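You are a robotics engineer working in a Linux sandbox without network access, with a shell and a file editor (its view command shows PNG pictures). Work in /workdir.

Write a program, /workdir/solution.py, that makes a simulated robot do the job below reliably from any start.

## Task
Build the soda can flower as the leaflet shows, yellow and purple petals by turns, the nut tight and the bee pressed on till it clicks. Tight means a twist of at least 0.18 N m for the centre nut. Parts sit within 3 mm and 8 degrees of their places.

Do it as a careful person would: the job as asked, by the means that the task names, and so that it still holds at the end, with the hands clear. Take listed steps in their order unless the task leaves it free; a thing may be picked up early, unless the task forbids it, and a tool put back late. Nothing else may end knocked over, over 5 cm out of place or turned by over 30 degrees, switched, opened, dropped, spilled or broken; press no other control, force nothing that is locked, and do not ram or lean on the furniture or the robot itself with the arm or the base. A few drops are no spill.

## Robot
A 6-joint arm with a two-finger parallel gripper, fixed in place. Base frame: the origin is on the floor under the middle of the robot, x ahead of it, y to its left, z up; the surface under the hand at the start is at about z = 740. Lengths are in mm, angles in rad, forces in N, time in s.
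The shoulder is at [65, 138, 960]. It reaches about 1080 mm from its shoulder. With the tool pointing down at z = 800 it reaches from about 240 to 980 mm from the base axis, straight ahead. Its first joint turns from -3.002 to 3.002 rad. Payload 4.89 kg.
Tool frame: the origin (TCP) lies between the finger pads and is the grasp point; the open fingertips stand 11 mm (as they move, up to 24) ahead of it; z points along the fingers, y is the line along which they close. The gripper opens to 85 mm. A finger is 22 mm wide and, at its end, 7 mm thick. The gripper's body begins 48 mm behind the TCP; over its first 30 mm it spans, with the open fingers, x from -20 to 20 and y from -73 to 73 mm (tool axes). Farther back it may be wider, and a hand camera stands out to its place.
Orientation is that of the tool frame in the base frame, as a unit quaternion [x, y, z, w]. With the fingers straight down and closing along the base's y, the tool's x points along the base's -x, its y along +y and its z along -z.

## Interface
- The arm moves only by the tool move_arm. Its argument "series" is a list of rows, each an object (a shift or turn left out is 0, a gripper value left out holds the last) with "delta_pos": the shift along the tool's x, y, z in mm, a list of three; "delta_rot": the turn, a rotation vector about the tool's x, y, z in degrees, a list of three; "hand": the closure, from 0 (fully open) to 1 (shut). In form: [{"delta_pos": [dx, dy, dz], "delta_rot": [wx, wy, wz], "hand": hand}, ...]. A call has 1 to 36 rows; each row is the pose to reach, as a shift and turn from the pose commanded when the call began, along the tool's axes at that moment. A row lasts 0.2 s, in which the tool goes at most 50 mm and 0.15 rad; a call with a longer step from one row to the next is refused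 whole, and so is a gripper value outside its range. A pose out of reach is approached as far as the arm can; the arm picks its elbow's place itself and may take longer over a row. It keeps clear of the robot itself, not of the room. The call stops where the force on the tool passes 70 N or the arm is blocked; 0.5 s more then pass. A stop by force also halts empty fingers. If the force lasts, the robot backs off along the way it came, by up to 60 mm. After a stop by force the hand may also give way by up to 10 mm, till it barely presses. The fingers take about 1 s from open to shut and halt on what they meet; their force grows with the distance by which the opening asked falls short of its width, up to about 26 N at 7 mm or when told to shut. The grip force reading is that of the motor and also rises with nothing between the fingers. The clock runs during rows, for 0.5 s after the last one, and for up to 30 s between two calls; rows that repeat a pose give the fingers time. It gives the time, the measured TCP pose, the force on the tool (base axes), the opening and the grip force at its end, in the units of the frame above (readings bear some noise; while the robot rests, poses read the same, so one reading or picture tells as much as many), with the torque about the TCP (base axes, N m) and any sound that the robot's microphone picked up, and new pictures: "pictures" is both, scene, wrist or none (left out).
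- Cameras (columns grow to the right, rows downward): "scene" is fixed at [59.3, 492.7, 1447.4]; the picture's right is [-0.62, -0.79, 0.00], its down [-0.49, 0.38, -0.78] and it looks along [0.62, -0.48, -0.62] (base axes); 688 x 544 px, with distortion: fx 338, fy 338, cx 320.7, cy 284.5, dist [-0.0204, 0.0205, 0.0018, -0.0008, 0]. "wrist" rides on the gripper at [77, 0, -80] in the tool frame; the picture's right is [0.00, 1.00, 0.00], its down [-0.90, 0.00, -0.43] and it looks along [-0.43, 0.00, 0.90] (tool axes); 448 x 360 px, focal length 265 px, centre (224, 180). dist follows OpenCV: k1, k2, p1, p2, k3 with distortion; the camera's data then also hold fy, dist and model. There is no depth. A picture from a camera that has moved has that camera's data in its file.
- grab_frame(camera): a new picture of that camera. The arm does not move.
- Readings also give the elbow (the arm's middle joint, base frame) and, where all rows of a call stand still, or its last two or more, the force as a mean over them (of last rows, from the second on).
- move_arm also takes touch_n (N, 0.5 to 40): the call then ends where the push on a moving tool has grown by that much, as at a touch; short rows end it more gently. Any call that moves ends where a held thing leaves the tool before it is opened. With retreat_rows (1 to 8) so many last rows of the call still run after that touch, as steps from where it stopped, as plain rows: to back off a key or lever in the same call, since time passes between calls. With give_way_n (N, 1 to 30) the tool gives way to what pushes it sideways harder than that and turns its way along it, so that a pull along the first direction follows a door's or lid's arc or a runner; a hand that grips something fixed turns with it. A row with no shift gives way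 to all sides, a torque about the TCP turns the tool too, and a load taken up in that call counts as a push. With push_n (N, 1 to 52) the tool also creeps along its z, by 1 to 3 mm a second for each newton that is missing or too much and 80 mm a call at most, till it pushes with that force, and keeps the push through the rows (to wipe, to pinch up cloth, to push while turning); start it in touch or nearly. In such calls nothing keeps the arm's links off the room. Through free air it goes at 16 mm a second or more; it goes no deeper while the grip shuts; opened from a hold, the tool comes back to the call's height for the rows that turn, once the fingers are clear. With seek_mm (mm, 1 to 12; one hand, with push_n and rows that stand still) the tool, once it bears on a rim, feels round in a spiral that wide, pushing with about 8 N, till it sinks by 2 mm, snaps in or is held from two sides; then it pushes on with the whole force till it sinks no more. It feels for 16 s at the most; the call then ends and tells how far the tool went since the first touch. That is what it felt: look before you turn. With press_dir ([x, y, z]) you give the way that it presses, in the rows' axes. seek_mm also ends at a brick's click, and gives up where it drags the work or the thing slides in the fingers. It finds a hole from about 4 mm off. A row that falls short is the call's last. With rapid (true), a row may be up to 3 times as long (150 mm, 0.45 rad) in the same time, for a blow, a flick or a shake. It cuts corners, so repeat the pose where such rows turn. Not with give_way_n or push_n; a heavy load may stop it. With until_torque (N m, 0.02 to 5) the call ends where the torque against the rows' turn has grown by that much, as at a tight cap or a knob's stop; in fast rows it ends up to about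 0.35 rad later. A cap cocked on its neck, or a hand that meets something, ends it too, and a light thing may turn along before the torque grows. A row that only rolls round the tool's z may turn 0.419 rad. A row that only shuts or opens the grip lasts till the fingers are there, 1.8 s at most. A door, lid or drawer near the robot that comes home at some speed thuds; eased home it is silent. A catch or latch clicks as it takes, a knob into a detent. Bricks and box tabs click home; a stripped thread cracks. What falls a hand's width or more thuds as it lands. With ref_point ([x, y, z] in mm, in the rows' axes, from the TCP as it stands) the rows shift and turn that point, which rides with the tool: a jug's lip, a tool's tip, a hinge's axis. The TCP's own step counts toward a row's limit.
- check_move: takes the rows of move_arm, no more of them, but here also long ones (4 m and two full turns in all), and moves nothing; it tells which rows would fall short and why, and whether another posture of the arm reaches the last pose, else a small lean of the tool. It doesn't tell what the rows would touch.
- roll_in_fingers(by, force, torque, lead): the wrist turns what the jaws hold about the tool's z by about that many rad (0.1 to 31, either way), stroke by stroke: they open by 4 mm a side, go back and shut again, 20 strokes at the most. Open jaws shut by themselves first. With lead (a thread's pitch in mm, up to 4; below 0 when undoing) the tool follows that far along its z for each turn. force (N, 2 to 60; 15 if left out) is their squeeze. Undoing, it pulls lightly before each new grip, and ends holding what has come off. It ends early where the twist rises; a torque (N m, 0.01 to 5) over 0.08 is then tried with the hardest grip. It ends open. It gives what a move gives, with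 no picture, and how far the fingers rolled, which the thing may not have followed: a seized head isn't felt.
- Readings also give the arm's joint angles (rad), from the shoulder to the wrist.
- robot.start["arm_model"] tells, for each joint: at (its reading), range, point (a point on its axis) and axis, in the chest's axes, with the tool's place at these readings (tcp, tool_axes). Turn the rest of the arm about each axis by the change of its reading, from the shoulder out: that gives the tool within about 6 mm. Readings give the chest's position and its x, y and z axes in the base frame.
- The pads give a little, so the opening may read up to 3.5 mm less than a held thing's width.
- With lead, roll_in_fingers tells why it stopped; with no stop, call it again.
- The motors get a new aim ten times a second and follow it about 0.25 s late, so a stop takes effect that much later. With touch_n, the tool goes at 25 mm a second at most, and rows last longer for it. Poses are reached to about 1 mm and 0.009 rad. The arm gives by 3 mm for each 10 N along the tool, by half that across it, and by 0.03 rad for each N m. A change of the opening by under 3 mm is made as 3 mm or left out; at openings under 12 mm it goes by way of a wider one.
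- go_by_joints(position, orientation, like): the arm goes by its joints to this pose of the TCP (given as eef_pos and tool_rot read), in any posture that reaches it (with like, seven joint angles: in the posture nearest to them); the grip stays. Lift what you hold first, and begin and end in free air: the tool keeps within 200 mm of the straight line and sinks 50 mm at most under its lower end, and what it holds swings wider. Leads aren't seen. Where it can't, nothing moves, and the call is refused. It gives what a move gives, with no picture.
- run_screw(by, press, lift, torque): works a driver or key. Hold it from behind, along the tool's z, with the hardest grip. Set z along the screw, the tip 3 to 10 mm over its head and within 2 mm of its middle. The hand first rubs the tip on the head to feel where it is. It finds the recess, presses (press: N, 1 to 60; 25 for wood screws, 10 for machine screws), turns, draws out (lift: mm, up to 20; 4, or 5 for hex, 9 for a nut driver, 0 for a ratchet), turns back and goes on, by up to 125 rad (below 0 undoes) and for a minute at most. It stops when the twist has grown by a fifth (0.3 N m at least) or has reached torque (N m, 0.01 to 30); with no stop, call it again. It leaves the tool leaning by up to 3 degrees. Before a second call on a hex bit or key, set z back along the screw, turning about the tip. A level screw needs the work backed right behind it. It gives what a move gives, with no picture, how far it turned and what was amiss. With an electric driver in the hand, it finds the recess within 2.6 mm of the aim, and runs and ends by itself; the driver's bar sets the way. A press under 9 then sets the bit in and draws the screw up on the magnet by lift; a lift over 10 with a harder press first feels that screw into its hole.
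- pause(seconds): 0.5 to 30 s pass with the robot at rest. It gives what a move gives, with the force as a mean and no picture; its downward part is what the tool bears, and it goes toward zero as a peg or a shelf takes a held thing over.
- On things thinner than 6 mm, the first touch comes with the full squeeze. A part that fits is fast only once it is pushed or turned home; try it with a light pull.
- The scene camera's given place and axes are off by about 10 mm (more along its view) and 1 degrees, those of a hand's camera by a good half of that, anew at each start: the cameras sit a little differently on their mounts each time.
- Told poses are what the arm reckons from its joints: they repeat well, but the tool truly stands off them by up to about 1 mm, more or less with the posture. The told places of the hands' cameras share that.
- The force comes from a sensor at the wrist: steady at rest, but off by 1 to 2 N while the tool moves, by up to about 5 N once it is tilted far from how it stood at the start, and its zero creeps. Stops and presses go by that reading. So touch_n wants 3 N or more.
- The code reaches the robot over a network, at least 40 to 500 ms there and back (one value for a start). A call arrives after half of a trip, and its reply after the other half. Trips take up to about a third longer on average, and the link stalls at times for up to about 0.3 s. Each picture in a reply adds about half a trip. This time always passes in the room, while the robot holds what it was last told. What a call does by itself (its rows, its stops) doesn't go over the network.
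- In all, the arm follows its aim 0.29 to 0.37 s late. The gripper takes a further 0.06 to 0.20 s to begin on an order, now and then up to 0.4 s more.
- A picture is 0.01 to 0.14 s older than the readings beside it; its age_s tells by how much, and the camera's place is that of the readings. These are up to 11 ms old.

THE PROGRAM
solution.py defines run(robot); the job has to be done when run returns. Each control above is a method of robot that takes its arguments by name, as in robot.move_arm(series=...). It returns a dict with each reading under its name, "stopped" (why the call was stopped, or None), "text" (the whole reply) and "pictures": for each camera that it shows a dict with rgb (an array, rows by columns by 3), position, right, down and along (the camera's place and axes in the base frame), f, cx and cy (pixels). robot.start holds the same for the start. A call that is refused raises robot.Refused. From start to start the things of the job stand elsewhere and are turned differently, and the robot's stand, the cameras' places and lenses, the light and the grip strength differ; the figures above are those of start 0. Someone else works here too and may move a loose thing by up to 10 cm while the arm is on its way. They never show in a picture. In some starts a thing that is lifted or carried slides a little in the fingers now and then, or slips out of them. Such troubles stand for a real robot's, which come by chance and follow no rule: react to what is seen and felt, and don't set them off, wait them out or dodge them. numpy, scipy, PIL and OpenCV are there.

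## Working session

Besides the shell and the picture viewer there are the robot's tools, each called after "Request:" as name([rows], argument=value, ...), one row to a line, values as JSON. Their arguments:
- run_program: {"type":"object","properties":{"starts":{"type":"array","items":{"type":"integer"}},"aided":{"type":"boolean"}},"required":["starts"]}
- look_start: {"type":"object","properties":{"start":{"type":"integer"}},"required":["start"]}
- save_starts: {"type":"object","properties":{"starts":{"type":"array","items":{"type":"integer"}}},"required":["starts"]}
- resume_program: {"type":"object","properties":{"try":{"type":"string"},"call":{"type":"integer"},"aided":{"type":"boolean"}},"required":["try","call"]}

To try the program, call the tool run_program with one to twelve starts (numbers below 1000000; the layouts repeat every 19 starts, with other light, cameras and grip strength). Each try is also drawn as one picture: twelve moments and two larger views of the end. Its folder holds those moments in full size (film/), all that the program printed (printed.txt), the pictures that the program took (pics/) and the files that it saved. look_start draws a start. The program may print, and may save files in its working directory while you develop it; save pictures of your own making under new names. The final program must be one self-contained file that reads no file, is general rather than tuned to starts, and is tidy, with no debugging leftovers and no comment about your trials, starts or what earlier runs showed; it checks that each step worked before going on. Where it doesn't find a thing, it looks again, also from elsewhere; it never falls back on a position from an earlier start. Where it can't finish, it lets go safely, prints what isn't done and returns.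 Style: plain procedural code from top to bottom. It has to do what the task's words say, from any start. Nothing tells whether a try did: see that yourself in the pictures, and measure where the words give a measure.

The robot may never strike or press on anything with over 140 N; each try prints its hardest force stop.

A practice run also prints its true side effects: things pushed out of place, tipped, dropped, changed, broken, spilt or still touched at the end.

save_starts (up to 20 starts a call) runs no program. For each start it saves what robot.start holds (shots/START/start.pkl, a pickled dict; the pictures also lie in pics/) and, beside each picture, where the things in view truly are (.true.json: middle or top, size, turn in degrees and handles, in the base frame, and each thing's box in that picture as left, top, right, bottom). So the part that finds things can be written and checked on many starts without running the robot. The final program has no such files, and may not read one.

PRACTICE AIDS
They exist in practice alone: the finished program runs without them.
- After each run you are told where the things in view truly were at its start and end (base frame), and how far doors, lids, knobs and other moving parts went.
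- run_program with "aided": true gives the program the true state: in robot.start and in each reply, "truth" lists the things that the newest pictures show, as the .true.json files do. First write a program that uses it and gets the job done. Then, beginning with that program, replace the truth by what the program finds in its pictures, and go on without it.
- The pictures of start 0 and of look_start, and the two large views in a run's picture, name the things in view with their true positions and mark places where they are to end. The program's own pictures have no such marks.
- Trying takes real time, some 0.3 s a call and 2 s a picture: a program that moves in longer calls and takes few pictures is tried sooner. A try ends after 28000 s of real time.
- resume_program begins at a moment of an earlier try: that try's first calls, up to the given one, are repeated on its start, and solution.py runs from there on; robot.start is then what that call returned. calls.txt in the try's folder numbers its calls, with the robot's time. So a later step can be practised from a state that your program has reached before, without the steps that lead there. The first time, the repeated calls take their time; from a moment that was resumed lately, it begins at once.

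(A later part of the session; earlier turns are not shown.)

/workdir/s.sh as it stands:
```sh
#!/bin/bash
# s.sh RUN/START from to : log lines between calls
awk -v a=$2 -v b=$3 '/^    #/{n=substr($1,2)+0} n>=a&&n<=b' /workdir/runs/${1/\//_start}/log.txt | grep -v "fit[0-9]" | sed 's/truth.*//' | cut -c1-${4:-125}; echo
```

```bash
cd /workdir && for s in 76 77 78 79 80 81 82 83 84 85 86 87; do echo "== $s"; grep -E "^STEP|slots|PRINT|heard" runs/068_start$s/log.txt | sed -E 's/^ +#([0-9]+) .*(heard.*)/#\1 \2/' | awk '/^STEP/{if($3 ~ /yellow|purple|dome|nut|bee/) printf "%s%s ", substr($3,1,1),$4; next} /slots/{if($2!=last) printf "[%s] ", $2; last=$2; next} {printf "<%s> ", substr($0,1,50)}'; echo; done | cut -c1-1100
```

```text
== 76
<#65 heard: thud> [..........] y#193 [y.........] y#230 [y...y.....] y#267 [y...y...y.] y#309 [y.y.y...y.] y#380 <PRINT Setback: the yellow petal did not go into it> y#441 [y.y.y.y.y.] p#477 [y.y.y.ypy.] p#515 [ypy.y.ypy.] p#559 [ypypy.ypy.] p#599 <#634 heard: thud> <#635 heard: thud> [.pypy...yp] y#642 <PRINT Setback: no yellow is in sight> <PRINT Setback: the petal on its side slipped out o> <PRINT Setback: the fingers met something at the pe> <PRINT Setback: the fingers met something at the pe> <PRINT Setback: the fingers met something at the pe> <PRINT Setback: the fingers met something at the pe> <PRINT Stopped because the fingers met something at> <PRINT Not done: yellow, yellow, purple, purple, do> 
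== 77
<#40 heard: thud> [..........] y#150 [..y.......] y#192 [..y.....y.] y#228 [..y...y.y.] y#265 [..y.y.y.y.] y#305 [y.y.y.y.y.] p#344 <#378 heard: thud, thud> [..y.y....p] y#381 <PRINT Setback: no yellow is in sight> <PRINT Setback: a part is not where it was left> <PRINT Setback: a part is not where it was left> <PRINT Setback: a part is not where it was left> <PRINT Setback: a part is not where it was left> <PRINT Stopped because a part is not where it was l> <PRINT Not done: yellow, yellow, yellow, purple, pu> 
== 78
[..........] y#187 [....y.....] y#222 [y...y.....] y#259 [y...y.y...] y#295 [y...y.y.y.] y#332 [y.y.y.y.y.] p#369 [y.y.y.y.yp] p#407 [y.ypy.y.yp] p#446 [y.ypy.ypyp] p#483 [y.ypypypyp] p#533 [ypypypypyp] d#568 n#590 <#592 heard: thud, thud> [yp.p.py.yp] y#612 <PRINT Setback: no yellow is in sight> <PRINT Setback: the arm found no way through> <PRINT Setback: the hub is not to be found> <PRINT Setback: the hub is not to be found> <PRINT Setback: the hub is not to be found> <PRINT Setback: the hub is not to be found> <PRINT Stopped because the hub is not to be found> <PRINT Not done: yellow, yellow, purple, bee> 
== 79
[..........] y#194 [y.........] y#230 [y.....y...] y#268 [y...y.y...] y#305 [y.y.y.y...] y#350 [y.y.y.y.y.] p#391 [y.y.y.ypy.] p#429 [y.ypy.ypy.] p#467 [y.ypy.ypyp] p#515 <#553 heard: thud> <#555 heard: thud, thud> [y..py.y.y.] y#555 <PRINT Setback: no yellow is in sight> [y..py.y...] <PRINT Setback: the fingers missed the petal on edg> <PRINT Setback: the petal on edge cannot be reached> <PRINT Setback: the petal on edge cannot be reached> <PRINT Setback: the petal on edge cannot be reached> <PRINT Stopped because the petal on its side does n> <PRINT Not done: yellow, yellow, purple, purple, pu> 
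== 80
[..........] y#165 [......y...] y#201 [y.....y...] y#237 [y...y.y...] y#278 [y...y.y.y.] y#316 [y.y.y.y.y.] p#352 [y.y.y.y.yp] p#389 [y.y.ypy.yp] p#426 [y.ypypy.yp] p#468 [y.ypypypyp] p#510 [ypypypypyp] d#548 n#568 b#591 <#609 heard: snap> <PRINT The flower is built.> 
== 81
<PRINT Setback: the leaves is not where it was> [..........] y#185 [........y.] y#224 [....y...y.] y#261 [y...y...y.] y#297 [y.y.y...y.] y#338 [y.y.y.y.y.] p#376 [y.y.y.y.yp] p#413 <PRINT Setback: the purple petal did not go into it> p#472 [y.y.ypy.yp] p#514 [ypy.ypy.yp] p#552 [ypypypy.yp] p#590 [ypypypypyp] d#626 n#647 b#667 <#684 heard: snap> <PRINT The flower is built.> 
== 82
[..........] y#164 [y.........] y#205 [y.....y...] y#243 [y...y.y...] y#284 [y...y.y.y.] y#325 [y.y.y.y.y.] p#366 [y.y.y.y.yp] p#407 [y.y.ypy.yp] p#444 [ypy.ypy.yp] p#486 [ypy.ypypyp] p#525 [ypypypypyp] d#562 n#585 <#603 heard: thud> [y.ypypypyp] p#606 <PRINT Setback: no purple is in sight> p#654 [ypypypypyp] b#696 <#713 heard: snap> <PRINT The flower is built.> 
== 83
<#99 heard: thud> [..........] y#209 [y.........] y#249 [y...y.....] y#285 [y...y...y.] y#322 [y...y.y.y.] y#361 [y.y.y.y.y.] p#397 [y.y.y.y.yp] p#435 [y.ypy.y.yp] p#476 [y.ypy.ypyp] p#511 [y.ypypypyp] p#559 [ypypypypyp] d#599 n#620 b#640 <#660 heard: snap> <PRINT The flower is built.> 
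== 84
[..........] y#144 [........y.] y#181 [..y.....y.] y#218 [..y.y...y.] y#257 [y.y.y...y.] y#293 [y.y.y.y.y.] p#330 [y.y.y.y.yp] p#369 [y.ypy.y.yp] p#407 [y.ypy.ypyp] p#444 [y.ypypypyp] p#482 [ypypypypyp] d#529 n#550 b#572 <#591 heard: snap> <PRINT The flower is built.> 
== 85
[..........] y#180 [y.........] y#220 [y...y.....] y#260 <PRINT Setback: the yellow petal did not go into it> y#322 [y...y.y...] y#361 [y...y.y.y.] y#403 [y.y.y.y.y.] p#441 [y.y.y.y.yp] p#480 [y.ypy.y.yp] p#515 [y.ypy.ypyp] p#559 [y.ypypypyp] p#595 [ypypypypyp] d#631 n#650 b#680 <#698 heard: snap> <PRINT Not done: a petal stands crooked in its slot> 
== 86
[..........] y#163 <PRINT Setback: the yellow slipped out of the finge> <PRINT Setback: a part is not where it was left> <PRINT Setback: a part is not where it was left> <PRINT Setback: a part is not where it was left> y#409 [y.........] y#447 [y...y.....] y#484 [y...y...y.] y#522 [y...y.y.y.] y#564 [y.y.y.y.y.] p#605 [y.y.y.ypy.] p#646 [y.ypy.ypy.] p#685 [y.ypy.ypyp] p#722 <#762 heard: thud> <#764 heard: thud> [y.yp.p.p..] y#769 <PRINT Setback: no yellow is in sight> <PRINT Setback: a part is not where it was left> <PRINT Stopped because the petal on its side does n> <PRINT Not done: yellow, yellow, yellow, purple, pu> 
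== 87
<PRINT Setback: the leaves is not where it was> [..........] y#221 [y.........] y#266 [y.....y...] y#301 [y.y...y...] y#343 [y.y...y.y.] y#382 [y.y.y.y.y.] p#419 [y.y.y.y.yp] p#459 [y.ypy.y.yp] p#500 [y.ypy.ypyp] p#541 [ypypy.ypyp] p#586 [ypypypypyp] d#650 n#670 b#690 <#715 heard: snap> <PRINT The flower is built.> 
```

```bash
cd /workdir && cat t80.py t82.py t92.py; cat dev.py
```

```text
import sys,re,glob,numpy as np
def nums(s): return [np.array(list(map(float,g.split()))) for g in re.findall(r'\(([-\d. ]+)\)',s)]
for f in sys.argv[1:]:
    L=open(f+'/log.txt').read().split('\n'); print('==',f)
    starts=[i for i,l in enumerate(L) if l.startswith(' set_petal')]
    for i in starts:
        j=i+1
        while j<len(L) and not L[j].startswith(('STEP','SHIFT',' look_afresh',' put_down')): j+=1
        B=L[i:j]; tabs=[k for k,l in enumerate(B) if l.startswith('  tab')]
        t=[l for l in B if l.startswith('  touched')]
        n0=re.search(r'#(\d+)',B[1]).group(1)
        if not tabs: print(n0,[l for l in B if 'PRINT' in l]); continue
        touched,pred=map(float,re.findall(r'[\d.]+',t[0]))
        k=tabs[-1]; p0=nums(B[k-1])[0]; F0=nums(B[k-1])[2]; S=[]
        for l in B[k+1:]:
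            if not l.startswith('    #'): break
            S.append(l)
        P=np.array([nums(l)[0] for l in S]); F=np.array([nums(l)[2] for l in S])-F0
        ok=any('let_go' in l for l in B)
        if not ok: P,F=P[:-1],F[:-1]
        th=[re.search(r'#(\d+)',l).group(1) for l in B if 'heard' in l]
        cl=[l for l in B if 'held after' in l][-1].split()[-1]
        print(n0,'dz%.1f'%(touched-pred),'cl',cl,'n%d'%len(tabs),B[k].split(')')[0][6:]+')',B[k].split(')')[1].split()[0],'first',np.round(P[0]-p0,1)[:2],'drift %.1f'%np.linalg.norm((P-p0)[:,:2],axis=1).max(),'drop %.1f'%(P[-1,2]-touched+52.5),'F %.1f'%np.linalg.norm(F,axis=1).max(),' '.join(l.split()[1] for l in B if 'slots' in l),'THUD'+','.join(th) if th else '','' if ok else 'ABORT')
from dev import *
def inserts(f):
    L=open(f+'/log.txt').read().split('\n'); out=[]
    for i in [i for i,l in enumerate(L) if l.startswith(' set_petal')]:
        j=i+1
        while j<len(L) and not L[j].startswith(('STEP','SHIFT',' look_afresh',' put_down')): j+=1
        B=L[i:j]; tabs=[k for k,l in enumerate(B) if l.startswith('  tab')]
        if not tabs: continue
        o=SimpleNamespace(run=f[5:].replace('_start','/'),n0=int(re.search(r'#(\d+)',B[1]).group(1)))
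        o.touched,o.pred=map(float,re.findall(r'[\d.]+',[l for l in B if l.startswith('  touched')][0]))
        h=[l for l in B if 'held after' in l][-1]; p,R=pose_of(*nums(h)[:2]); o.held=(p,TOOL_DOWN@R); o.hy=nums(h)[1]; o.clear=float(h.split()[-1])
        o.tabs=[(int(re.search(r'#(\d+)',B[k-1]).group(1)),nums(B[k])[0],nums(B[k])[1],nums(B[k])[2][0],nums(B[k-1])[0]) for k in tabs]
        k=tabs[-1]; o.p0=nums(B[k-1])[0]; F0=nums(B[k-1])[2]; S=[]
        for l in B[k+1:]:
            if not l.startswith('    #'): break
            S.append(l)
        o.ok=any('let_go' in l for l in B)
        if not o.ok: S=S[:-1]
        o.P=np.array([nums(l)[0] for l in S]); o.F=np.array([nums(l)[2] for l in S])-F0
        o.ang=heading(o.p0-o.tabs[-1][2]); o.ax=attitude(o.ang); o.thud=any('heard' in l for l in B); out.append(o)
    return out
if __name__=='__main__':
  for f in sys.argv[1:]:
    print('==',f)
    for o in inserts(f):
        e=o.held[0]+o.held[1]@TAB_END; F=o.F@o.ax; D=(o.P-o.p0)@o.ax; k=abs(F[:,2]).argmax()
        print(o.n0,'%4.0f'%o.ang,'side %+d'%np.sign(o.hy[0]),'tab in hand %5.2f %5.2f'%(e[0],e[1]),'r %.2f t %5.2f'%tuple(o.tabs[-1][1][:2]),'R %.2f'%apart(o.p0,o.tabs[-1][2]),'F',F[k].round(1),'meanFr %.1f'%F[1:,0].mean(),'D',D[1,:2].round(1),'' if o.ok else 'ABORT','THUD'*o.thud)
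from t82 import *
for f in sys.argv[1:]:
    for o in inserts(f):
        n=np.linalg.norm(o.F,axis=1)
        if n.max()>1.25: print(o.run,o.n0,'ok ' if o.ok else 'ABT',n.round(1),'Fz',o.F[:,2].round(1),'z',(o.P[:,2]-(o.touched-40.8)).round(1),'THUD'*o.thud)
import glob,sys,time,pickle
for f in sorted(glob.glob('/workdir/src/[0-9]*.py')): exec(compile(open(f).read(),f,'exec'))
from tl import ld,sheet
PAL=np.uint8([(120,150,120),(255,255,255),(160,160,170),(230,180,120),(255,240,0),(0,200,0),(170,0,220),(110,50,20),(255,90,40),(0,0,0),(0,0,120)])
def pal(v):
    l=v.labels; im=PAL[np.log2(np.maximum(l&1023,1)).astype(int)].copy(); im[l&1024>0]//=2; im[l==HIDDEN]=(0,0,120); return im
def load(s,names=None):
    R=[ld(f'/workdir/data/{s}/s{k}.pkl') for k in range(15)]
    state.tint=table_tint([r['pictures']['wrist']['rgb'] for r in R[:10]]); state.mount=np.zeros(6)
    state.shoulder=np.array([60,0,960.])
    return [take_view(r) for r in R]
def rgb(v): return v.smooth.clip(0,255).astype(np.uint8)
def crop(v,p,outl=(),half=60,s=3,img=None):
    c=project(v,np.array(p,float)); im=cv2.getRectSubPix(rgb(v) if img is None else img,(2*half,2*half),tuple(map(float,c)))
    im=cv2.resize(im,None,fx=s,fy=s,interpolation=cv2.INTER_CUBIC)
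    for o,pose in outl:
        for u,w in (project(v,visible_outline(o,pose,v)[0])-c+half)*s-.5: cv2.circle(im,(int(round(u)),int(round(w))),1,(255,0,0),-1)
    return im
def rv(d,n):
    r=ld(f'/workdir/runs/{d.replace("/","_start")}/r{n:03d}.pkl'); r['pictures']['wrist']['rgb']=cv2.imdecode(r['pictures']['wrist']['rgb'],1)
    state.tint,state.mount=(r['tint'] if r['tint'] is not None else rv(d,20 if n<20 else n+3) and state.tint),r['mount']; v=take_view(r); v.n=n; v.truth=r.get('truth',[]); v.rgb=r['pictures']['wrist']['rgb']; return v
import re
def nums(s): return [np.array(list(map(float,g.split()))) for g in re.findall(r'\(([-\d. ]+)\)',s)]
def pose_of(p,e): return p,Rotation.from_euler('ZYX',e,degrees=True).as_matrix()
def holds(d):
    """(n, held before, hub fit) for first in-hand petal views of a run"""
    L=open(f'/workdir/runs/{d.replace("/","_start")}/log.txt').read().split('\n'); out=[]; kind=None; n=0; first=False
    for i,l in enumerate(L):
        if l.startswith(' pick'): kind=l.split()[1]; first=True
        if l.startswith('    #'): n=int(l.split()[0][1:])
        if l.startswith('  held before') and first:
            first=False; p,e=nums(l); p,R=pose_of(p,e); out.append((kind,n,(p,TOOL_DOWN@R),pose_of(*nums(L[i+3])[:2])))
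    return out
def resid(v,points,tangents,reach=3):
    pix,nrm,w=edges_near(v,points,tangents,reach); e=((pix-project(v,points))*nrm).sum(1)
    return np.where((w>0.3)&(labels_at(v,points)!=HIDDEN),e,np.nan),nrm
```

```bash
cd /workdir && ./s.sh 068/76 618 642 150; ./s.sh 068/77 364 381 150; ./s.sh 068/79 540 556 150; ./s.sh 068/86 745 768 150
```

```text
    #618 1131s move  (690.2 -26.2 970.1) (95 0 0) F (-1.5 0.6 1.9) g 12.8  
    #619 1132s move  (690.1 -26.0 970.2) (95 0 0) F (-1.5 0.7 2.1) g 12.8 PIC 
  held after  (0.1 -0.0 32.1)(-90.0 -0.1 0.1) 0.35 0.71
  track True (643.8 -8.4 879.1)(41.4 0.0 0.0) 
    #620 1133s move  (687.1 -4.3 987.3) (95 0 0) F (-0.9 0.0 1.1) g 12.8  
    #621 1135s move  (687.7 -3.2 987.4) (95 0 0) F (-0.5 -0.4 1.1) g 12.8 PIC 
  held after  (0.1 -0.0 32.1)(-90.0 -0.1 0.1) 0.43 0.71
  track True (643.7 -8.5 879.0)(40.5 0.0 0.0) 
    #622 1136s move  (643.3 -7.4 985.7) (94 0 0) F (-1.0 0.7 1.6) g 12.8  
    #623 1138s move T (643.5 -7.6 976.7) (94 0 0) F (-0.7 0.5 2.1) g 12.8  stopped in row 5: the force on the tool changed by as much as was asked; th
    #624 1139s move  (643.5 -7.5 976.7) (94 0 0) F (-1.0 0.9 4.1) g 12.8  
    #625 1140s move  (643.5 -7.5 976.7) (94 0 0) F (-1.1 0.8 4.2) g 12.8  
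    #626 1142s move  (644.1 -8.7 985.4) (95 0 -0) F (-0.2 0.4 1.1) g 12.8  
  touched 976.70 predicted 977.79
    #627 1143s move  (687.8 -4.4 984.3) (95 0 -0) F (-0.1 0.8 1.0) g 12.8  
    #628 1145s move  (687.9 -5.1 942.3) (94 -0 0) F (-0.6 -0.1 1.7) g 12.8  
    #629 1147s move  (688.0 -5.2 936.3) (94 -0 0) F (-0.9 0.6 2.9) g 12.8 PIC 
  tab (0.55 0.47 0.40) 0.87 (643.6 -8.6 879.0)(40.5 -0.0 -0.0)
    #630 1149s move  (687.5 -5.4 937.9) (94 -0 0) F (-1.3 0.7 1.6) g 12.8 PIC 
  tab (0.42 -0.21 2.00) 0.92 (643.2 -8.6 879.0)(40.5 -0.0 0.0)
    #631 1151s move  (687.1 -5.4 937.4) (94 -0 0) F (-0.7 0.2 2.0) g 12.8 PIC 
  tab (-0.02 0.00 1.50) 0.89 (643.2 -8.6 879.0)(40.4 -0.0 0.0)
  shifted False
    #632 1152s move  (687.5 -5.4 935.1) (94 -0 0) F (-0.5 -0.3 1.5) g 12.8  
    #633 1153s move  (687.3 -5.3 933.3) (94 -0 0) F (-1.2 0.5 2.0) g 12.8  
    #634 1154s move  (687.2 -5.4 932.2) (94 -0 0) F (-0.4 0.2 1.8) g 12.8   heard: thud
    #635 1155s move  (687.3 -5.3 930.1) (94 -0 0) F (-0.2 0.5 1.9) g 12.8   heard: thud
    #636 1156s move  (687.1 -5.0 929.1) (94 -0 0) F (-1.1 0.6 1.7) g 12.8  
    #637 1157s move  (687.2 -5.3 926.0) (94 -0 0) F (-0.9 -0.3 2.1) g 12.8  
    #638 1158s move  (687.2 -5.3 924.8) (94 -0 0) F (-0.8 0.5 1.5) g 12.8  
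 let_go
    #639 1160s move  (687.2 -5.4 924.9) (94 -0 0) F (-0.8 0.4 1.7) g 18.4  
    #640 1162s move  (686.9 -5.2 954.2) (94 -0 0) F (-0.5 -0.3 0.7) g 18.4 PIC 
 find_flower
    #641 1167s move  (633.4 0.8 984.6) (-40 -6 -0) F (-0.6 -0.5 0.7) g 85.2 PIC 
    #642 1170s move  (632.9 -17.9 984.8) (40 -6 -0) F (-0.5 0.5 1.5) g 85.2 PIC 
  track True (643.4 -8.7 879.0)(38.7 0.0 0.0) 
  slots .pypy...yp
STEP 0 yellow #642
PRINT Setback: no yellow is in sight
 look_afresh

    #364 702s move  (756.2 23.2 977.1) (-81 0 0) F (0.2 0.7 3.5) g 12.8  
    #365 703s move  (756.2 23.2 977.1) (-81 0 0) F (-0.4 1.2 5.5) g 12.8  
    #366 705s move  (756.6 23.9 984.7) (-81 0 1) F (-0.3 0.9 0.5) g 12.8  
  touched 977.10 predicted 977.89
    #367 706s move  (800.0 30.4 984.6) (-81 0 0) F (-0.4 1.5 0.2) g 12.8  
    #368 708s move  (800.2 30.2 943.0) (-81 0 0) F (-0.6 0.9 0.6) g 12.8  
    #369 710s move  (800.1 30.4 937.2) (-81 0 0) F (-0.5 1.0 1.1) g 12.8 PIC 
  tab (0.32 -0.31 0.90) 0.87 (756.6 23.3 878.2)(45.0 0.0 -0.0)
    #370 712s move  (799.8 30.2 937.8) (-81 0 0) F (0.1 1.0 0.6) g 12.8 PIC 
  tab (0.06 -0.14 1.50) 0.89 (756.6 23.2 878.2)(44.8 0.0 -0.0)
  shifted False
    #371 713s move  (799.8 30.4 936.0) (-81 0 0) F (-0.6 1.4 0.9) g 12.8  
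    #372 714s move  (799.9 30.3 934.2) (-81 0 0) F (0.1 1.4 1.7) g 12.8  
    #373 716s move  (799.7 30.4 932.2) (-81 0 0) F (-0.2 1.4 0.7) g 12.8  
    #374 717s move  (799.9 30.5 931.1) (-81 0 0) F (-0.4 1.0 1.2) g 12.8  
    #375 718s move  (799.9 30.3 929.1) (-81 0 0) F (-0.5 0.9 0.9) g 12.8  
    #376 719s move  (799.8 30.4 927.0) (-81 0 0) F (-0.4 1.4 1.0) g 12.8  
    #377 720s move  (799.7 30.4 925.2) (-81 0 0) F (-0.5 0.8 0.8) g 12.8  
 let_go
    #378 721s move  (799.8 30.4 925.2) (-81 0 0) F (-0.3 0.7 0.7) g 18.2   heard: thud, thud
    #379 723s move  (799.8 30.2 954.8) (-81 0 0) F (-0.7 1.8 0.3) g 18.2 PIC 
 find_flower
    #380 726s move  (746.9 32.7 984.0) (-40 -6 -0) F (0.1 1.5 1.1) g 85.1 PIC 
    #381 730s move  (749.6 11.6 984.6) (60 -6 0) F (-0.2 1.3 0.4) g 85.1 PIC 
  track True (756.0 23.2 878.9)(44.6 0.0 0.0) 
  slots ..y.y....p
STEP 0 yellow #381
PRINT Setback: no yellow is in sight
 look_afresh

    #540 1052s move  (707.8 -6.9 944.1) (-16 -0 0) F (-0.5 -0.1 0.9) g 12.9  
    #541 1054s move  (708.1 -7.5 937.6) (-16 -0 0) F (-0.3 0.0 0.5) g 12.9 PIC 
  tab (-0.34 -0.86 0.25) 0.92 (695.2 -49.1 878.6)(37.5 -0.0 -0.0)
    #542 1056s move  (707.4 -6.9 939.1) (-16 -0 0) F (0.0 -0.5 0.1) g 12.9 PIC 
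  tab (0.37 0.06 1.75) 0.92 (695.1 -49.5 878.5)(37.5 -0.0 -0.0)
    #543 1059s move  (707.5 -6.8 938.3) (-16 -0 0) F (-0.8 0.2 0.4) g 12.9 PIC 
  tab (0.18 -0.34 0.95) 0.89 (695.0 -49.1 878.5)(37.5 -0.0 -0.0)
    #544 1061s move  (707.3 -7.0 938.6) (-16 -0 0) F (-0.4 -0.1 0.6) g 12.9 PIC 
  tab (0.03 -0.01 1.25) 0.91 (695.1 -49.2 878.5)(37.4 -0.0 -0.0)
  shifted False
    #545 1062s move  (707.1 -6.9 936.9) (-16 -0 0) F (-0.1 0.1 0.2) g 12.9  
    #546 1063s move  (707.2 -6.9 934.7) (-16 -0 0) F (-0.3 0.4 0.6) g 12.9  
    #547 1064s move  (707.2 -6.9 933.7) (-16 -0 0) F (0.1 0.3 0.7) g 12.9  
    #548 1066s move  (707.4 -6.9 931.6) (-16 -0 0) F (-0.3 0.1 0.9) g 12.9  
    #549 1067s move  (707.4 -7.0 930.7) (-16 -0 0) F (-0.4 0.1 0.9) g 12.9  
    #550 1068s move  (707.4 -6.8 927.6) (-16 -0 0) F (-0.4 -0.2 0.7) g 12.9  
    #551 1069s move  (707.2 -6.8 926.4) (-16 -0 0) F (-0.2 0.2 0.3) g 12.9  
 let_go
    #552 1070s move  (707.2 -6.8 926.4) (-16 -0 0) F (-0.5 0.0 0.6) g 18.4  
    #553 1072s move  (707.1 -6.8 956.2) (-16 -0 0) F (-0.2 -0.2 0.0) g 18.4 PIC  heard: thud
 find_flower
    #554 1075s move  (687.9 -36.9 984.1) (-60 -6 -0) F (-0.2 0.5 0.2) g 84.7 PIC 
    #555 1079s move  (684.4 -58.1 984.5) (40 -6 -0) F (-0.4 -0.2 0.3) g 84.7 PIC  heard: thud, thud
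  track True (694.5 -49.3 878.5)(50.0 0.0 0.0) 
  slots y..py.y.y.
STEP 2 yellow #555
PRINT Setback: no yellow is in sight
 look_afresh
    #556 1081s move  (682.0 -59.8 1014.0) (40 -6 -0) F (-0.7 0.0 -0.2) g 84.7  

    #745 1693s move  (820.7 -145.1 943.4) (-53 1 -0) F (-0.5 0.2 0.1) g 12.8  
    #746 1695s move  (820.6 -145.2 937.4) (-53 1 -0) F (-0.5 -0.2 0.1) g 12.8 PIC 
  tab (0.10 0.69 0.90) 0.90 (855.6 -118.2 878.6)(36.0 -0.0 0.0)
    #747 1698s move  (820.2 -145.0 937.5) (-53 1 -0) F (0.0 0.1 0.1) g 12.8 PIC 
  tab (0.59 -1.45 1.00) 0.73 (856.3 -118.6 878.7)(37.2 0.0 0.0)
    #748 1700s move  (820.9 -145.2 937.7) (-53 1 -0) F (-0.3 -0.2 0.0) g 12.8 PIC 
  tab (-0.21 0.78 1.20) 0.85 (855.5 -118.3 878.6)(36.0 -0.0 0.0)
    #749 1702s move  (820.4 -145.5 937.7) (-53 1 -0) F (-0.2 -0.1 0.1) g 12.8 PIC 
  tab (0.40 0.70 1.20) 0.82 (855.6 -118.3 878.6)(36.0 -0.0 0.0)
    #750 1704s move  (820.8 -144.9 937.8) (-53 1 -0) F (-0.2 -0.4 0.1) g 12.8 PIC 
  tab (-0.18 0.56 1.30) 0.90 (855.6 -118.2 878.6)(36.0 -0.0 0.0)
    #751 1706s move  (820.0 -144.8 938.0) (-53 1 -0) F (-0.4 0.0 -0.1) g 12.8 PIC 
  tab (0.71 -1.74 1.50) 0.76 (856.4 -118.6 878.7)(37.2 0.0 0.0)
    #752 1708s move  (820.8 -145.2 938.0) (-53 1 -0) F (-0.7 -0.2 -0.1) g 12.8 PIC 
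  tab (-0.00 0.63 1.50) 0.82 (855.7 -118.2 878.7)(36.0 -0.0 0.0)
    #753 1710s move  (820.8 -145.1 937.7) (-53 1 -0) F (-0.7 -0.2 -0.5) g 12.8 PIC 
  tab (-0.04 0.63 1.20) 0.88 (855.7 -118.2 878.7)(36.0 -0.0 0.0)
    #754 1713s move  (820.1 -145.0 937.6) (-53 1 -0) F (-0.4 -0.4 0.1) g 12.8 PIC 
  tab (0.96 -1.49 1.10) 0.73 (856.5 -118.4 878.7)(37.3 0.0 0.0)
    #755 1715s move  (820.2 -144.8 938.1) (-53 1 -0) F (-0.5 -0.2 0.0) g 12.8 PIC 
  tab (0.61 -1.56 1.60) 0.70 (856.4 -118.5 878.7)(37.2 0.0 0.0)
    #756 1717s move  (821.1 -145.1 937.9) (-53 1 -0) F (-0.3 -0.2 0.1) g 12.8 PIC 
  tab (-0.13 0.67 1.40) 0.90 (855.8 -118.1 878.7)(36.2 -0.0 0.0)
    #757 1719s move  (820.9 -145.2 937.9) (-53 1 -0) F (-0.6 -0.2 -0.1) g 12.8 PIC 
  tab (-0.02 0.62 1.40) 0.90 (855.7 -118.2 878.7)(36.1 -0.0 0.0)
    #758 1721s move  (820.7 -144.9 937.6) (-53 1 -0) F (-0.4 -0.2 -0.2) g 12.8 PIC 
  tab (-0.06 0.27 1.10) 0.85 (855.7 -118.2 878.7)(36.1 -0.0 -0.0)
  shifted False
    #759 1723s move  (820.7 -145.0 935.5) (-53 1 -0) F (-0.5 -0.4 -0.1) g 12.8  
    #760 1724s move  (820.6 -144.9 934.1) (-53 1 -0) F (-0.6 -0.2 0.2) g 12.8  
    #761 1725s move  (820.5 -145.1 932.6) (-53 1 -0) F (-0.7 -0.1 -0.1) g 12.8  
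    #762 1726s move  (820.6 -145.1 931.7) (-53 1 -0) F (-0.6 -0.1 -0.3) g 12.8   heard: thud
    #763 1728s move  (820.4 -144.9 928.9) (-53 1 -0) F (-0.3 -0.2 -0.4) g 12.8  
    #764 1729s move  (820.7 -145.0 927.0) (-53 1 -0) F (-0.6 -0.1 -0.1) g 12.8   heard: thud
    #765 1730s move  (820.5 -145.0 925.0) (-53 1 -0) F (-0.9 -0.4 -0.3) g 12.8  
 let_go
    #766 1732s move  (820.5 -145.1 925.0) (-53 1 -0) F (-0.6 -0.6 -0.4) g 18.5  
    #767 1734s move  (820.7 -145.0 955.0) (-53 1 -0) F (-0.6 0.0 -0.3) g 18.5 PIC 
 find_flower
    #768 1735s move  (848.5 -106.1 984.6) (-60 -6 0) F (-0.9 -0.9 -0.5) g 85.1 PIC 
```

```bash
cd /workdir && cat src/60_plan.py
```

```text
# ---------------------------------------------------------------- keeping clear

ROOMY = 10.0


def spheres_of(kind, pose):
    bulk = np.array(SHAPES[kind].bulk, float)
    return np.column_stack([bulk[:, :3] @ pose[1].T + pose[0], bulk[:, 3]])


def footprint(spheres, margin):
    mask = np.zeros(GRID.shape[:2], np.uint8)
    for sphere in spheres:
        cv2.circle(mask, [int(index) for index in cell_of(sphere)[::-1]], round((sphere[3] + margin) / CELL), 1, -1)
    return mask > 0


def scenery(without=None, built=None):
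    """Spheres round the stand, what is built on it and the loose parts."""
    things = [("stand", (state.stand, np.eye(3)))]
    things += [(kind, shifted(pose, state.stand)) for kind, pose in (state.built.values() if built is None else built)]
    things += [(part.kind, part.pose) for part in state.loose if part is not without]
    return np.vstack([spheres_of(kind, pose) for kind, pose in things])


def map_obstacles():
    """Fills racks, leaning leaflets, the wall and all unknown things with points."""
    table = state.table
    solid = table.top & ~table.bare
    rack = morph(solid & table.wood & ~table.big, cv2.MORPH_OPEN, 6)
    for part in state.loose:
        rack &= part.kind in PETALS or ~footprint(spheres_of(part.kind, part.pose), 8 if part.kind in TUMBLED else 14)
    other = solid & ~footprint(scenery(), 14) & ~morph(rack, cv2.MORPH_DILATE, 18)
    near_clutter = morph(table.big & table.wood, cv2.MORPH_DILATE, 150) & ~morph(table.big, cv2.MORPH_DILATE, 18)
    slim = morph(other & near_clutter & morph(table.top, cv2.MORPH_ERODE, 48), cv2.MORPH_OPEN, 6)
    other = morph(other, cv2.MORPH_OPEN, 12) | morph(slim, cv2.MORPH_DILATE, 18)
    paper = other & table.big & (cv2.blur(table.white.astype(np.float32), (9, 9)) > 0.25)
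    height = np.where(other, 910.0, np.where(rack, 758.0, 0.0))
    depth = np.zeros(paper.shape[1])
    for row in range(len(paper)):
        depth = (depth + CELL) * other[row]
        height[row] = np.where(paper[row], np.minimum(TABLE_Z + 1.8 * depth, 1020), height[row])
    wall = np.nonzero(table.bare.any(1))[0].max() + 2
    height[wall:wall + 1] = 1400
    tops = np.column_stack([GRID[height > 0][:, :2], height[height > 0]])
    rim = height - cv2.erode(height, np.ones((3, 3), np.uint8)) > 15
    sides = [GRID[rim & (height > z)] + (z - TABLE_Z) * UP for z in range(750, 1400, 10)]
    state.obstacles = cKDTree(np.vstack([tops, *sides, [(0, 0, 0)]]))


def hand_spheres(gap):
    """Spheres round the hand in the tool frame; the first twelve are the fingertips."""
    half, tip = gap / 2, fingertip(gap)
    spheres = [(x, s * (half + 3.5), tip - z, 3.5) for s in (-1, 1) for x in (-7.5, 0, 7.5) for z in (3.5, 11)]
    for s in (-1, 1):
        spheres += [(x, s * (half + 7), tip - 22, 7) for x in (-5, 5)]
        spheres += [(0, s * (half + 12), tip - 38, 13), (0, s * max(half + 16, 38), -38, 18),
                    (0, s * (40 + 0.15 * gap), -62, 22), (0, s * 18, -68, 22), (-38, s * 9, -104, 20)]
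    return np.array(spheres + [(0, 0, z, 42) for z in (-112, -145, -180, -212)] + [(82, 0, -92, 27), (52, 0, -104, 20)])


def clearance(pose, gap, spheres, load=None):
    """Room in mm round hand, wrist and load at a tool pose; below zero where it collides or is out of reach."""
    p, R = pose
    _, last, spare, links = arm_posture(p, R)
    if spare < 0 or abs(last) > 172:
        return -1000.0
    body = hand_spheres(gap) if load is None else np.vstack([hand_spheres(gap), load])
    centres = np.vstack([p + body[:, :3] @ R.T, links])
    room = np.minimum(state.obstacles.query(centres, distance_upper_bound=120)[0], centres[:, 2] - TABLE_Z)
    room = np.minimum(room, (cdist(centres, spheres[:, :3]) - spheres[:, 3]).min(1)) - np.r_[body[:, 3], [60] * len(links)]
    room[:12] = np.where(room[:12] < 2, 4 * room[:12] + 4, room[:12] + 10)
    return room.min()


def within_reach(pose, z, pull=0.0):
    """The pose lifted to the height z and drawn towards the robot until the arm reaches it."""
    inward = -unit(level(pose[0] - state.shoulder, 0))
    p = level(pose[0], max(z, pose[0][2])) + pull * inward
    for _ in range(25):
        if -np.inf < arm_posture(p, pose[1])[2] < 12:
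            p = p + 12 * inward
    return p, pose[1]


def way_out(pose, back, z, pull):
    """Via poses that draw a low hand back along its fingers and then lift it to the height z."""
    drawn = backed(pose, back * (pose[0][2] < 900))
    return [drawn, within_reach(drawn, z, pull)]


def pace(leg):
    """The length of a row on this leg: short where the hand is low and near the stand."""
    near = any(p[2] < 960 and apart(p, state.stand) < 280 for p, _ in poses_between(*leg))
    return 24.0 if near else 45.0


def travel(goal, gap=None, look=False):
    """Goes to a tool pose by the first way that has room; tells whether the arm got there."""
    start, spheres = state.aim, scenery()
    width = max(finger_gap(), gap or 0)
    load = spheres_of(state.load.kind, state.load.held) if state.load else None
    wanted = min(18, clearance(start, width, spheres, load) - 1, clearance(goal, width, spheres, load) - 1)
    ways = [[]] + [way_out(start, backs[0], z, pull) + way_out(goal, backs[1], z, pull)[::-1]
                   for backs in ((0, 0), (130, 0), (0, 130), (130, 130))
                   for pull in (0, 60, 160) for z in (max(start[0][2], goal[0][2], 880), 1010, 1070)]
    best_room, best_legs = -np.inf, None
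    for way in ways:
        corners = [start]
        for via in way:
            if min(np.linalg.norm(via[0] - other[0]) for other in (corners[-1], goal)) > 3:
                corners.append(via)
        legs = list(zip(corners, corners[1:] + [goal]))
        room = min(clearance(pose, width, spheres, load) for leg in legs for pose in poses_between(*leg, step=18))
        if room > best_room:
            best_room, best_legs = room, legs
        if room >= wanted:
            break
    poses = [pose for leg in best_legs for pose in poses_between(*leg, pace(leg)) + [leg[1]]]
    return best_room > min(wanted, 0) - 3 and run_poses(poses, gap=gap, look=look)


def roomiest(options, room_of):
    """Of (penalty, choice) pairs the choice with the least penalty, counting lack of room as one too."""
    best_cost, best = np.inf, None
    for penalty, choice in sorted(options, key=lambda option: option[0]):
        if penalty >= best_cost:
            break
        room = room_of(choice)
        if room > 0 and penalty + 3 * max(0.0, ROOMY - room) < best_cost:
            best_cost, best = penalty + 3 * max(0.0, ROOMY - room), choice
    return best, best_cost


def in_shade(target, towards_eye, spheres):
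    """Whether one of the spheres hides the target from this direction."""
    offsets = spheres[:, :3] - target
    along = offsets @ towards_eye
    return ((along > 35) & (np.linalg.norm(offsets - along[:, None] * towards_eye, axis=1) < spheres[:, 3] + 16)).any()


def viewpoint(target, towards_eye, distance, gap=85):
    """A free tool pose whose camera looks at the target from about this direction, past the flower if it is on the table."""
    options, spheres = [], scenery()
    for yaw in range(-180, 180, 20):
        for pitch in (-30, -18, -6, 6, 18, 28):
            R = downward(yaw, pitch)
            back = -R @ CAMERA_AXES[:, 2]
            penalty = angle_between(back, towards_eye) + 0.04 * swing(R, state.aim[1]) + 70 * (target[2] < 790 and in_shade(target, back, spheres))
            options += [(penalty + 0.15 * extra, (target + (distance + extra) * back - R @ CAMERA_AT, R)) for extra in (0, 50, 110)]
    return roomiest(options, lambda pose: clearance(pose, gap, spheres) - 10)[0]


# ---------------------------------------------------------------- the flower's plan

STACK = [("spacer", 52), ("leaves", 68), ("spacer", 80), ("leaves", 96), ("spacer", 108), ("calyx", 124), ("hub", 140)]
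SEATS = {"dome": 153.5, "nut": 167.5, "bee": 184.0}


def slot_pose(index, hub):
    return compose(hub, (SLOT_RADIUS * spoke(36 * index) + HUB_THICK * UP, attitude(36 * index)))


def whole_flower():
    """All parts up to the petals at their places, relative to the stand."""
    stack = [(kind, (z * UP, attitude(state.axis))) for kind, z in STACK]
    return stack + [(PETALS[index % 2], slot_pose(index, stack[-1][1])) for index in range(10)]


def hub_pose():
    return shifted(state.built["hub"][1], state.stand)


def places_for(kind):
    """The poses on the flower that the part may take now, each with its name."""
    if kind in PETALS:
        return [(index, slot_pose(index, hub_pose())) for index in range(PETALS.index(kind), 10, 2) if index not in state.built]
    yaw = heading(hub_pose()[1][:, 0]) if "hub" in state.built else state.axis
    period = 72 if kind == "bee" else SHAPES[kind].period or 12
    return [(kind, (level(state.stand, STEM_TOP + 5), attitude(yaw + offset))) for offset in range(0, 360, period)]


def grips_for(part, to_place):
    """Tool poses in the part's frame by which it can be taken, each with a penalty.

    Between its neighbours on the hub a petal has room only with the fingers in line with its blade.
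    """
    shape = SHAPES[part.kind]
    tip = fingertip(shape.width)
    if part.kind in PETALS:
        yaws = [(side + offset, abs(offset) / 2) for side in (90, 270) for offset in (0, -12, 12)]
        yaws = yaws if to_place else [(yaw, 0) for yaw in range(0, 360, 15)]
    elif part.kind == "leaves":
        yaws = [(side + offset, abs(offset) / 3) for side in (0, 180) for offset in (0, -15, 15, -30, 30)]
    elif part.kind == "bee":
        yaws = [(0, 0), (180, 0)]
    else:
        yaws = [(yaw, 0) for yaw in range(0, 360, 12)]
    grips = []
    for pitch in (0, -10, 10, -20, 20):
        point = (shape.tips + max(0.0, 11 * np.sin(np.radians(abs(pitch))) - 1)) * UP
        for yaw, penalty in yaws:
            R = downward(yaw, pitch)
            grips.append((penalty + abs(pitch) * (1.0 if part.kind in PETALS else 2.5), (point - tip * R[:, 2], R)))
    return grips


def turning_grips(part):
    """Like grips_for, for a tumbled part; the camera has to be on the side that comes up."""
    shape, grips = SHAPES[part.kind], []
    for back, edge in shape.turns:
        up = unit(part.pose[1][2] - (part.pose[1][2] @ back) * back)
        for rank, lean in enumerate(np.radians(shape.leans)):
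            z, wide = -np.cos(lean) * up - np.sin(lean) * back, np.cos(lean) * back - np.sin(lean) * up
            point = edge * back + (shape.tips + 22 * np.sin(lean)) * up + 11 * wide
            grips += [(3 * rank + 40 * (1 - s), (point - fingertip(shape.width) * z, np.column_stack([s * wide, np.cross(z, s * wide), z])))
                      for s in (-1, 1)]
    return grips


def blade_grips(part):
    """Like grips_for, by the upper half of a blade that stands on edge."""
    side, grips = np.sign(part.pose[1][2, 1]), []
    normal = unit(np.array([-0.2, -0.2 * side, 1.0]))
    for x in (42, 34, 50):
        for lean in (0, -15, 15, -30, 30, -50, 50):
            z = turn(lean * normal) @ unit(np.array([0, -side, -0.2]))
            tip = blade([x], [side])[0] + 9 * z
            grips += [((abs(x - 42) + abs(lean)) / 3, (tip - fingertip(0) * z, np.column_stack([np.cross(y, z), y, z]))) for y in (normal, -normal)]
    return grips


def failures_near(pose, distance):
    return sum(np.linalg.norm(pose[0] - tried[0]) < distance and swing(pose[1], tried[1]) < 25 for tried in state.failed)


def grip_room(part, grip, spheres):
    tool = compose(part.pose, grip)
    return min(clearance(backed(tool, distance), SHAPES[part.kind].opening, spheres) for distance in (0, 15, 35, 60))


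def place_room(kind, tool, spheres):
    gap = SHAPES[kind].opening if kind in (*PETALS, *TUMBLED) else SHAPES[kind].width
    return min(clearance(shifted(tool, height * UP), gap, spheres) for height in (1, 30))


def choose_grip(part, places=None, built=None):
    """The best grip that has room on the table and, if places are given, at one of them; and its cost."""
    spheres = scenery(part, built)

    def room_of(grip):
        room = grip_room(part, grip, spheres)
        if room > 0 and places and not any(place_room(part.kind, compose(pose, grip), spheres) > 0 for _, pose in places):
            return -1.0
        return room

    def awkwardness(grip):
        tool = compose(part.pose, grip)
        return abs(arm_posture(*tool)[1]) / 60 + 15 * failures_near(tool, 15)

    if part.kind in TUMBLED:
        grips = blade_grips(part) if part.kind == "petal on edge" else turning_grips(part)
    else:
        grips = grips_for(part, bool(places))
    return roomiest([(penalty + awkwardness(grip), grip) for penalty, grip in grips], room_of)


def elbow_room(without=None):
    """For each place on the table, a penalty for being cramped, near the flower or awkward to reach; and the bare room round it."""
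    bare = state.table.bare & ~footprint(scenery(without), 0)
    room = cv2.distanceTransform(np.pad(bare, 1).astype(np.uint8), cv2.DIST_L2, 5)[1:-1, 1:-1] * CELL
    return (np.maximum(0, 105 - room) + np.maximum(0, 290 - np.linalg.norm(GRID - state.stand, axis=2))
            + np.maximum(0, abs(np.hypot(GRID[..., 0], GRID[..., 1]) - 600) - 200)) / 2, room


def free_spots():
    """Bare places on the table, each with a penalty."""
    penalty, room = elbow_room()
    cost = np.where(room > 45, np.linalg.norm(GRID - state.aim[0], axis=2) / 25 + penalty, np.inf)[::7, ::7].ravel()
    return [(cost[index], GRID[::7, ::7].reshape(-1, 3)[index]) for index in np.argsort(cost)[:50] if cost[index] < np.inf]


def resting_place(part):
    """The best pose in which to set the held part on the table, such that it is easy to take again."""
    shape, spots, spheres, options = SHAPES[part.kind], free_spots(), scenery(), []
    tips = np.array([(x, s * (shape.opening / 2 + 7), fingertip(shape.width)) for x in (-11, 11) for s in (-1, 1)])
    hull = np.vstack([shape.hull, (tips - part.held[0]) @ part.held[1]])
    for penalty, pitch, roll in shape.downs:
        for yaw in range(0, 360, 20):
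            R = attitude(yaw, pitch, roll)
            facing = heading(R[:, 0] if abs(R[2, 2]) > 0.7 else -R[:, 2])
            foot = level(-R @ (shape.hull.mean(0)), 1 - (hull @ R[2]).min())
            if (R @ part.held[1].T)[2, 2] < -0.1:
                options += [(penalty + cost + abs(wrap(facing - heading(spot))) / 20, (spot + foot, R)) for cost, spot in spots]
    return roomiest(options, lambda pose: -1 if failures_near(pose, 120) else place_room(part.kind, compose(pose, inverse(part.held)), spheres))[0]


def pushes_for(part):
    """The ways in which the part can slide to a better place: a penalty, where the fingertips begin, and their stroke."""
    body, others, cramped = spheres_of(part.kind, part.pose), scenery(part), elbow_room(part)[0]
    inland, pushes = morph(state.table.top, cv2.MORPH_ERODE, 40), []

    def room(shift):
        centres = body[:, :3] + shift
        return (np.minimum(state.obstacles.query(centres)[0], (cdist(centres, others[:, :3]) - others[:, 3]).min(1)) - body[:, 3]).min()

    for way in spoke(np.arange(0, 360, 20)):
        offsets = body[:, :3] - part.pose[0]
        in_lane = abs(offsets @ np.cross(UP, way)) < body[:, 3] + 12
        behind = max([8.0, *(body[:, 3] - offsets @ way)[in_lane]]) + 14
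        for length in (30, 60, 100):
            if min(room(s * way) for s in range(10, length + 1, 10)) > min(0, room(0 * way)) - 3 and inland[cell_of(part.pose[0] + length * way)]:
                penalty = cramped[cell_of(part.pose[0] + length * way)] + behind / 3
                pushes.append((penalty, level(part.pose[0] - behind * way, TABLE_Z), (length + min(behind, 30) - 8) * way))
    return pushes


def choose_push(part):
    """The best tool pose from which shut fingers can push the part into the open, and their stroke."""
    options, spheres, others = [], scenery(), scenery(part)
    leans = [(0, 0)] + [(lean, side) for lean in (20, 35, 48) for side in range(0, 360, 30)]
    for penalty, start, stroke in pushes_for(part):
        for lean, side in leans:
            for yaw in range(0, 360, 90):
                R = turn(lean * spoke(side + 90)) @ downward(yaw + (side if lean else heading(stroke)))
                tool = start + (3 + 11 * np.sin(np.radians(lean))) * UP - fingertip(0) * R[:, 2], R
                options.append((penalty + lean / 3, (tool, stroke)))

    def room_of(push):
        tool, stroke = push
        room = -1 if failures_near(tool, 20) else clearance(tool, 0, spheres)
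        return room if room < 0 else min(*[clearance(backed(tool, distance), 0, spheres) for distance in (20, 45, 70)],
                                         *[clearance(shifted(tool, share * stroke), 0, others) for share in (0, 0.3, 0.6, 1)])

    return roomiest(options, room_of)[0]
```

```bash
cd /workdir && ./s.sh 068/76 642 2000 170 | grep -v "^    #.*[0-9] *$" | grep -v "^    #.*PIC *$" | cut -c1-260 | head -120
```

```text
  track True (643.4 -8.7 879.0)(38.7 0.0 0.0) 
  slots .pypy...yp
STEP 0 yellow #642
PRINT Setback: no yellow is in sight
 look_afresh
 find_flower
  track True (643.3 -8.7 879.1)(38.6 0.0 0.0) 
  slots .pypy...yp
  stock dom(487 -354 740)0.87 nut(391 -147 740)0.91 bee(389 106 740)0.80 pur(837 274 753)0.90
 look_closer
  look_at (627.6 -212.5 747.4) petal on its side(627.6 -214.8 746.7)(-4.8 -13.8 -91.0)0.88
  look_at (427.0 -100.7 746.0) petal on its side(426.9 -98.5 746.9)(-176.6 -13.8 -91.0)0.79
  look_at (771.8 94.6 747.1) petal on its side(769.7 96.2 746.5)(68.4 -11.9 92.8)0.57
  closer petal on its side(627.6 -214.8 746.7)(-4.8 -13.8 -91.0)0.88 petal on its side(426.9 -98.5 746.9)(-176.6 -13.8 -91.0)0.79 petal on its side(769.7 96.2 746.5)(68.4
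 clear_flower
 tidy_up
SHIFT petal on its side (426.9 -98.5 746.9)(-176.6 -13.8 -91.0) #667
 pick petal on its side (426.9 -98.5 746.9)(-176.6 -13.8 -91.0)
  measure petal on its side 0.84 (426.7 -98.1 746.4)(-176.4 -13.9 -91.7)
  measure petal on its side 0.84 (426.8 -98.0 746.4)(-176.4 -13.9 -91.7)
  recheck 0.84 
  measure petal on its side 0.83 (426.7 -97.9 746.2)(-176.5 -13.9 -91.7)
  measure petal on its side 0.83 (426.7 -97.9 746.2)(-176.5 -13.8 -91.7)
  recheck 0.83 
 put_down
  resting (374.8 -429.7 753.7)(-40.0 13.5 -13.0)
 let_go
  look_at (375.5 -429.6 750.0) yellow(373.7 -429.8 752.3)(-34.7 22.7 -0.3)0.90
SHIFT petal on its side (627.6 -214.8 746.7)(-4.8 -13.8 -91.0) #683
 pick petal on its side (627.6 -214.8 746.7)(-4.8 -13.8 -91.0)
  measure petal on its side 0.73 (627.6 -214.6 747.0)(-4.9 -13.9 -91.4)
  measure petal on its side 0.73 (627.6 -214.5 747.2)(-5.0 -13.7 -91.4)
  recheck 0.73 
  measure petal on its side 0.69 (627.6 -214.6 747.0)(-5.1 -13.7 -91.3)
  measure petal on its side 0.71 (627.6 -214.5 747.0)(-5.2 -13.5 -91.3)
  recheck 0.71 
 put_down
  resting (598.9 -458.3 748.0)(60.0 -13.6 -90.0)
    #692 1303s move  (582.7 -433.5 807.5) (-34 -2 -0) F (-0.4 1.4 1.6) g 0.0  stopped in row 11: the held thing left the tool; the commanded pose is now the measured one
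PRINT Setback: the petal on its side slipped out of the fingers
 look_afresh
 find_flower
  track True (643.2 -8.7 879.2)(38.9 0.0 0.0) 
  slots .pypy...yp
  stock dom(487 -354 740)0.92 nut(391 -147 740)0.92 bee(389 106 740)0.86 yel(374 -429 751)0.95 pur(836 274 753)0.86
 look_closer
  look_at (772.5 95.9 745.5) petal on its side(769.7 95.4 747.0)(65.2 -13.0 90.2)0.56
  look_at (310.8 354.8 746.1) False
  look_at (657.2 -395.1 748.2) petal on its side(655.5 -393.1 747.1)(53.8 -13.1 90.6)0.91
  closer petal on its side(769.7 95.4 747.0)(65.2 -13.0 90.2)0.56 petal on its side(655.5 -393.1 747.1)(53.8 -13.1 90.6)0.91 missing []
 clear_flower
 tidy_up
SHIFT petal on its side (655.5 -393.1 747.1)(53.8 -13.1 90.6) #722
 pick petal on its side (655.5 -393.1 747.1)(53.8 -13.1 90.6)
  measure petal on its side 0.46 (655.4 -393.2 746.9)(53.8 -13.6 90.6)
  measure petal on its side 0.46 (655.4 -393.2 746.9)(54.1 -13.9 90.5)
  recheck 0.46 
  measure petal on its side 0.40 (655.3 -393.1 746.8)(53.8 -13.7 90.5)
  measure petal on its side 0.39 (655.3 -393.1 746.8)(54.1 -14.5 90.0)
  recheck 0.40 
 put_down
  resting (615.3 -429.9 748.0)(-120.0 -13.6 90.0)
 let_go
  look_at (613.6 -428.9 750.0) petal on its side(615.6 -430.0 746.8)(-119.9 -13.1 91.2)0.95
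SHIFT petal on its side (615.6 -430.0 746.8)(-119.9 -13.1 91.2) #737
 pick petal on its side (615.6 -430.0 746.8)(-119.9 -13.1 91.2)
  measure petal on its side 0.80 (615.8 -429.8 746.6)(-120.0 -13.4 91.3)
  measure petal on its side 0.80 (615.8 -429.8 746.7)(-120.1 -13.5 91.3)
  recheck 0.80 
  measure petal on its side 0.74 (615.6 -429.8 746.8)(-120.3 -14.0 91.4)
  measure petal on its side 0.77 (615.6 -429.8 746.9)(-120.3 -14.0 91.4)
  recheck 0.77 
 put_down
  resting (550.5 -465.3 753.7)(-60.0 13.5 13.0)
 let_go
  look_at (550.3 -465.9 750.0) petal on its side(580.9 -456.7 748.0)(-77.6 -14.3 -87.9)0.52
SHIFT petal on its side (580.9 -456.7 748.0)(-77.6 -14.3 -87.9) #752
 pick petal on its side (580.9 -456.7 748.0)(-77.6 -14.3 -87.9)
  measure petal on its side 0.74 (581.4 -457.0 747.5)(-82.8 -13.9 -91.2)
  measure petal on its side 0.74 (581.4 -457.0 747.5)(-82.8 -13.9 -91.4)
  recheck 0.74 
  measure petal on its side 0.75 (581.1 -457.2 747.1)(-82.6 -14.3 -91.7)
  measure petal on its side 0.76 (581.1 -457.2 747.2)(-82.6 -14.2 -91.7)
  recheck 0.76 
 put_down
  resting (605.0 -499.6 753.7)(100.0 13.5 -13.0)
 let_go
  look_at (604.5 -499.3 750.0) petal on its side(586.9 -508.4 746.7)(96.6 -12.2 -88.5)0.70
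SHIFT petal on its side (586.9 -508.4 746.7)(96.6 -12.2 -88.5) #768
 pick petal on its side (586.9 -508.4 746.7)(96.6 -12.2 -88.5)
  measure petal on its side 0.88 (586.8 -508.0 747.2)(106.7 -12.6 -90.5)
  measure petal on its side 0.88 (586.7 -508.1 747.3)(106.6 -12.3 -90.6)
  recheck 0.88 
  measure petal on its side 0.85 (586.7 -508.0 747.3)(106.9 -13.2 -91.1)
  measure petal on its side 0.86 (586.7 -508.0 747.4)(106.8 -12.9 -91.1)
  recheck 0.86 
 put_down
  resting (379.3 -593.1 753.7)(-60.0 13.5 -13.0)
    #780 1555s move T (373.2 -608.6 777.7) (171 70 -53) F (-1.0 0.8 0.3) g 12.8  stopped in row 5: the force on the tool changed by as much as was asked; the commanded po
 let_go
  look_at (379.9 -593.3 750.0) petal on its side(394.5 -581.5 746.4)(-55.6 -15.3 -90.9)0.69
SHIFT petal on its side (394.5 -581.5 746.4)(-55.6 -15.3 -90.9) #784
 pick petal on its side (394.5 -581.5 746.4)(-55.6 -15.3 -90.9)
  measure petal on its side 0.72 (394.4 -581.0 746.8)(-55.8 -14.5 -91.5)
  measure petal on its side 0.72 (394.4 -580.9 746.9)(-55.9 -14.4 -91.5)
  recheck 0.72 
  measure petal on its side 0.72 (394.4 -581.0 746.8)(-56.1 -13.9 -91.4)
  measure petal on its side 0.71 (394.4 -580.9 746.9)(-56.2 -13.7 -91.5)
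  recheck 0.72 
 put_down
  resting (379.3 -593.1 753.7)(-60.0 13.5 -13.0)
 let_go
  look_at (379.9 -593.3 750.0) purple(378.6 -592.6 752.9)(-54.5 22.9 -0.5)0.89
SHIFT petal on its side (769.7 95.4 747.0)(65.2 -13.0 90.2) #799
 push_out
    #801 1617s move T (774.8 83.1 786.7) (-0 -0 -20) F (-1.2 -0.4 2.6) g 0.0  stopped in row 14: the force on the tool changed by as much as was asked; the commanded pose
  look_at (751.1 200.9 750.0) petal on its side(770.3 96.7 747.0)(-85.0 -12.7 -89.1)0.53
SHIFT petal on its side (770.3 96.7 747.0)(-85.0 -12.7 -89.1) #804
 push_out
  look_at (764.4 62.8 750.0) petal on its side(765.1 59.6 746.3)(-90.5 -13.6 -91.9)0.54
```

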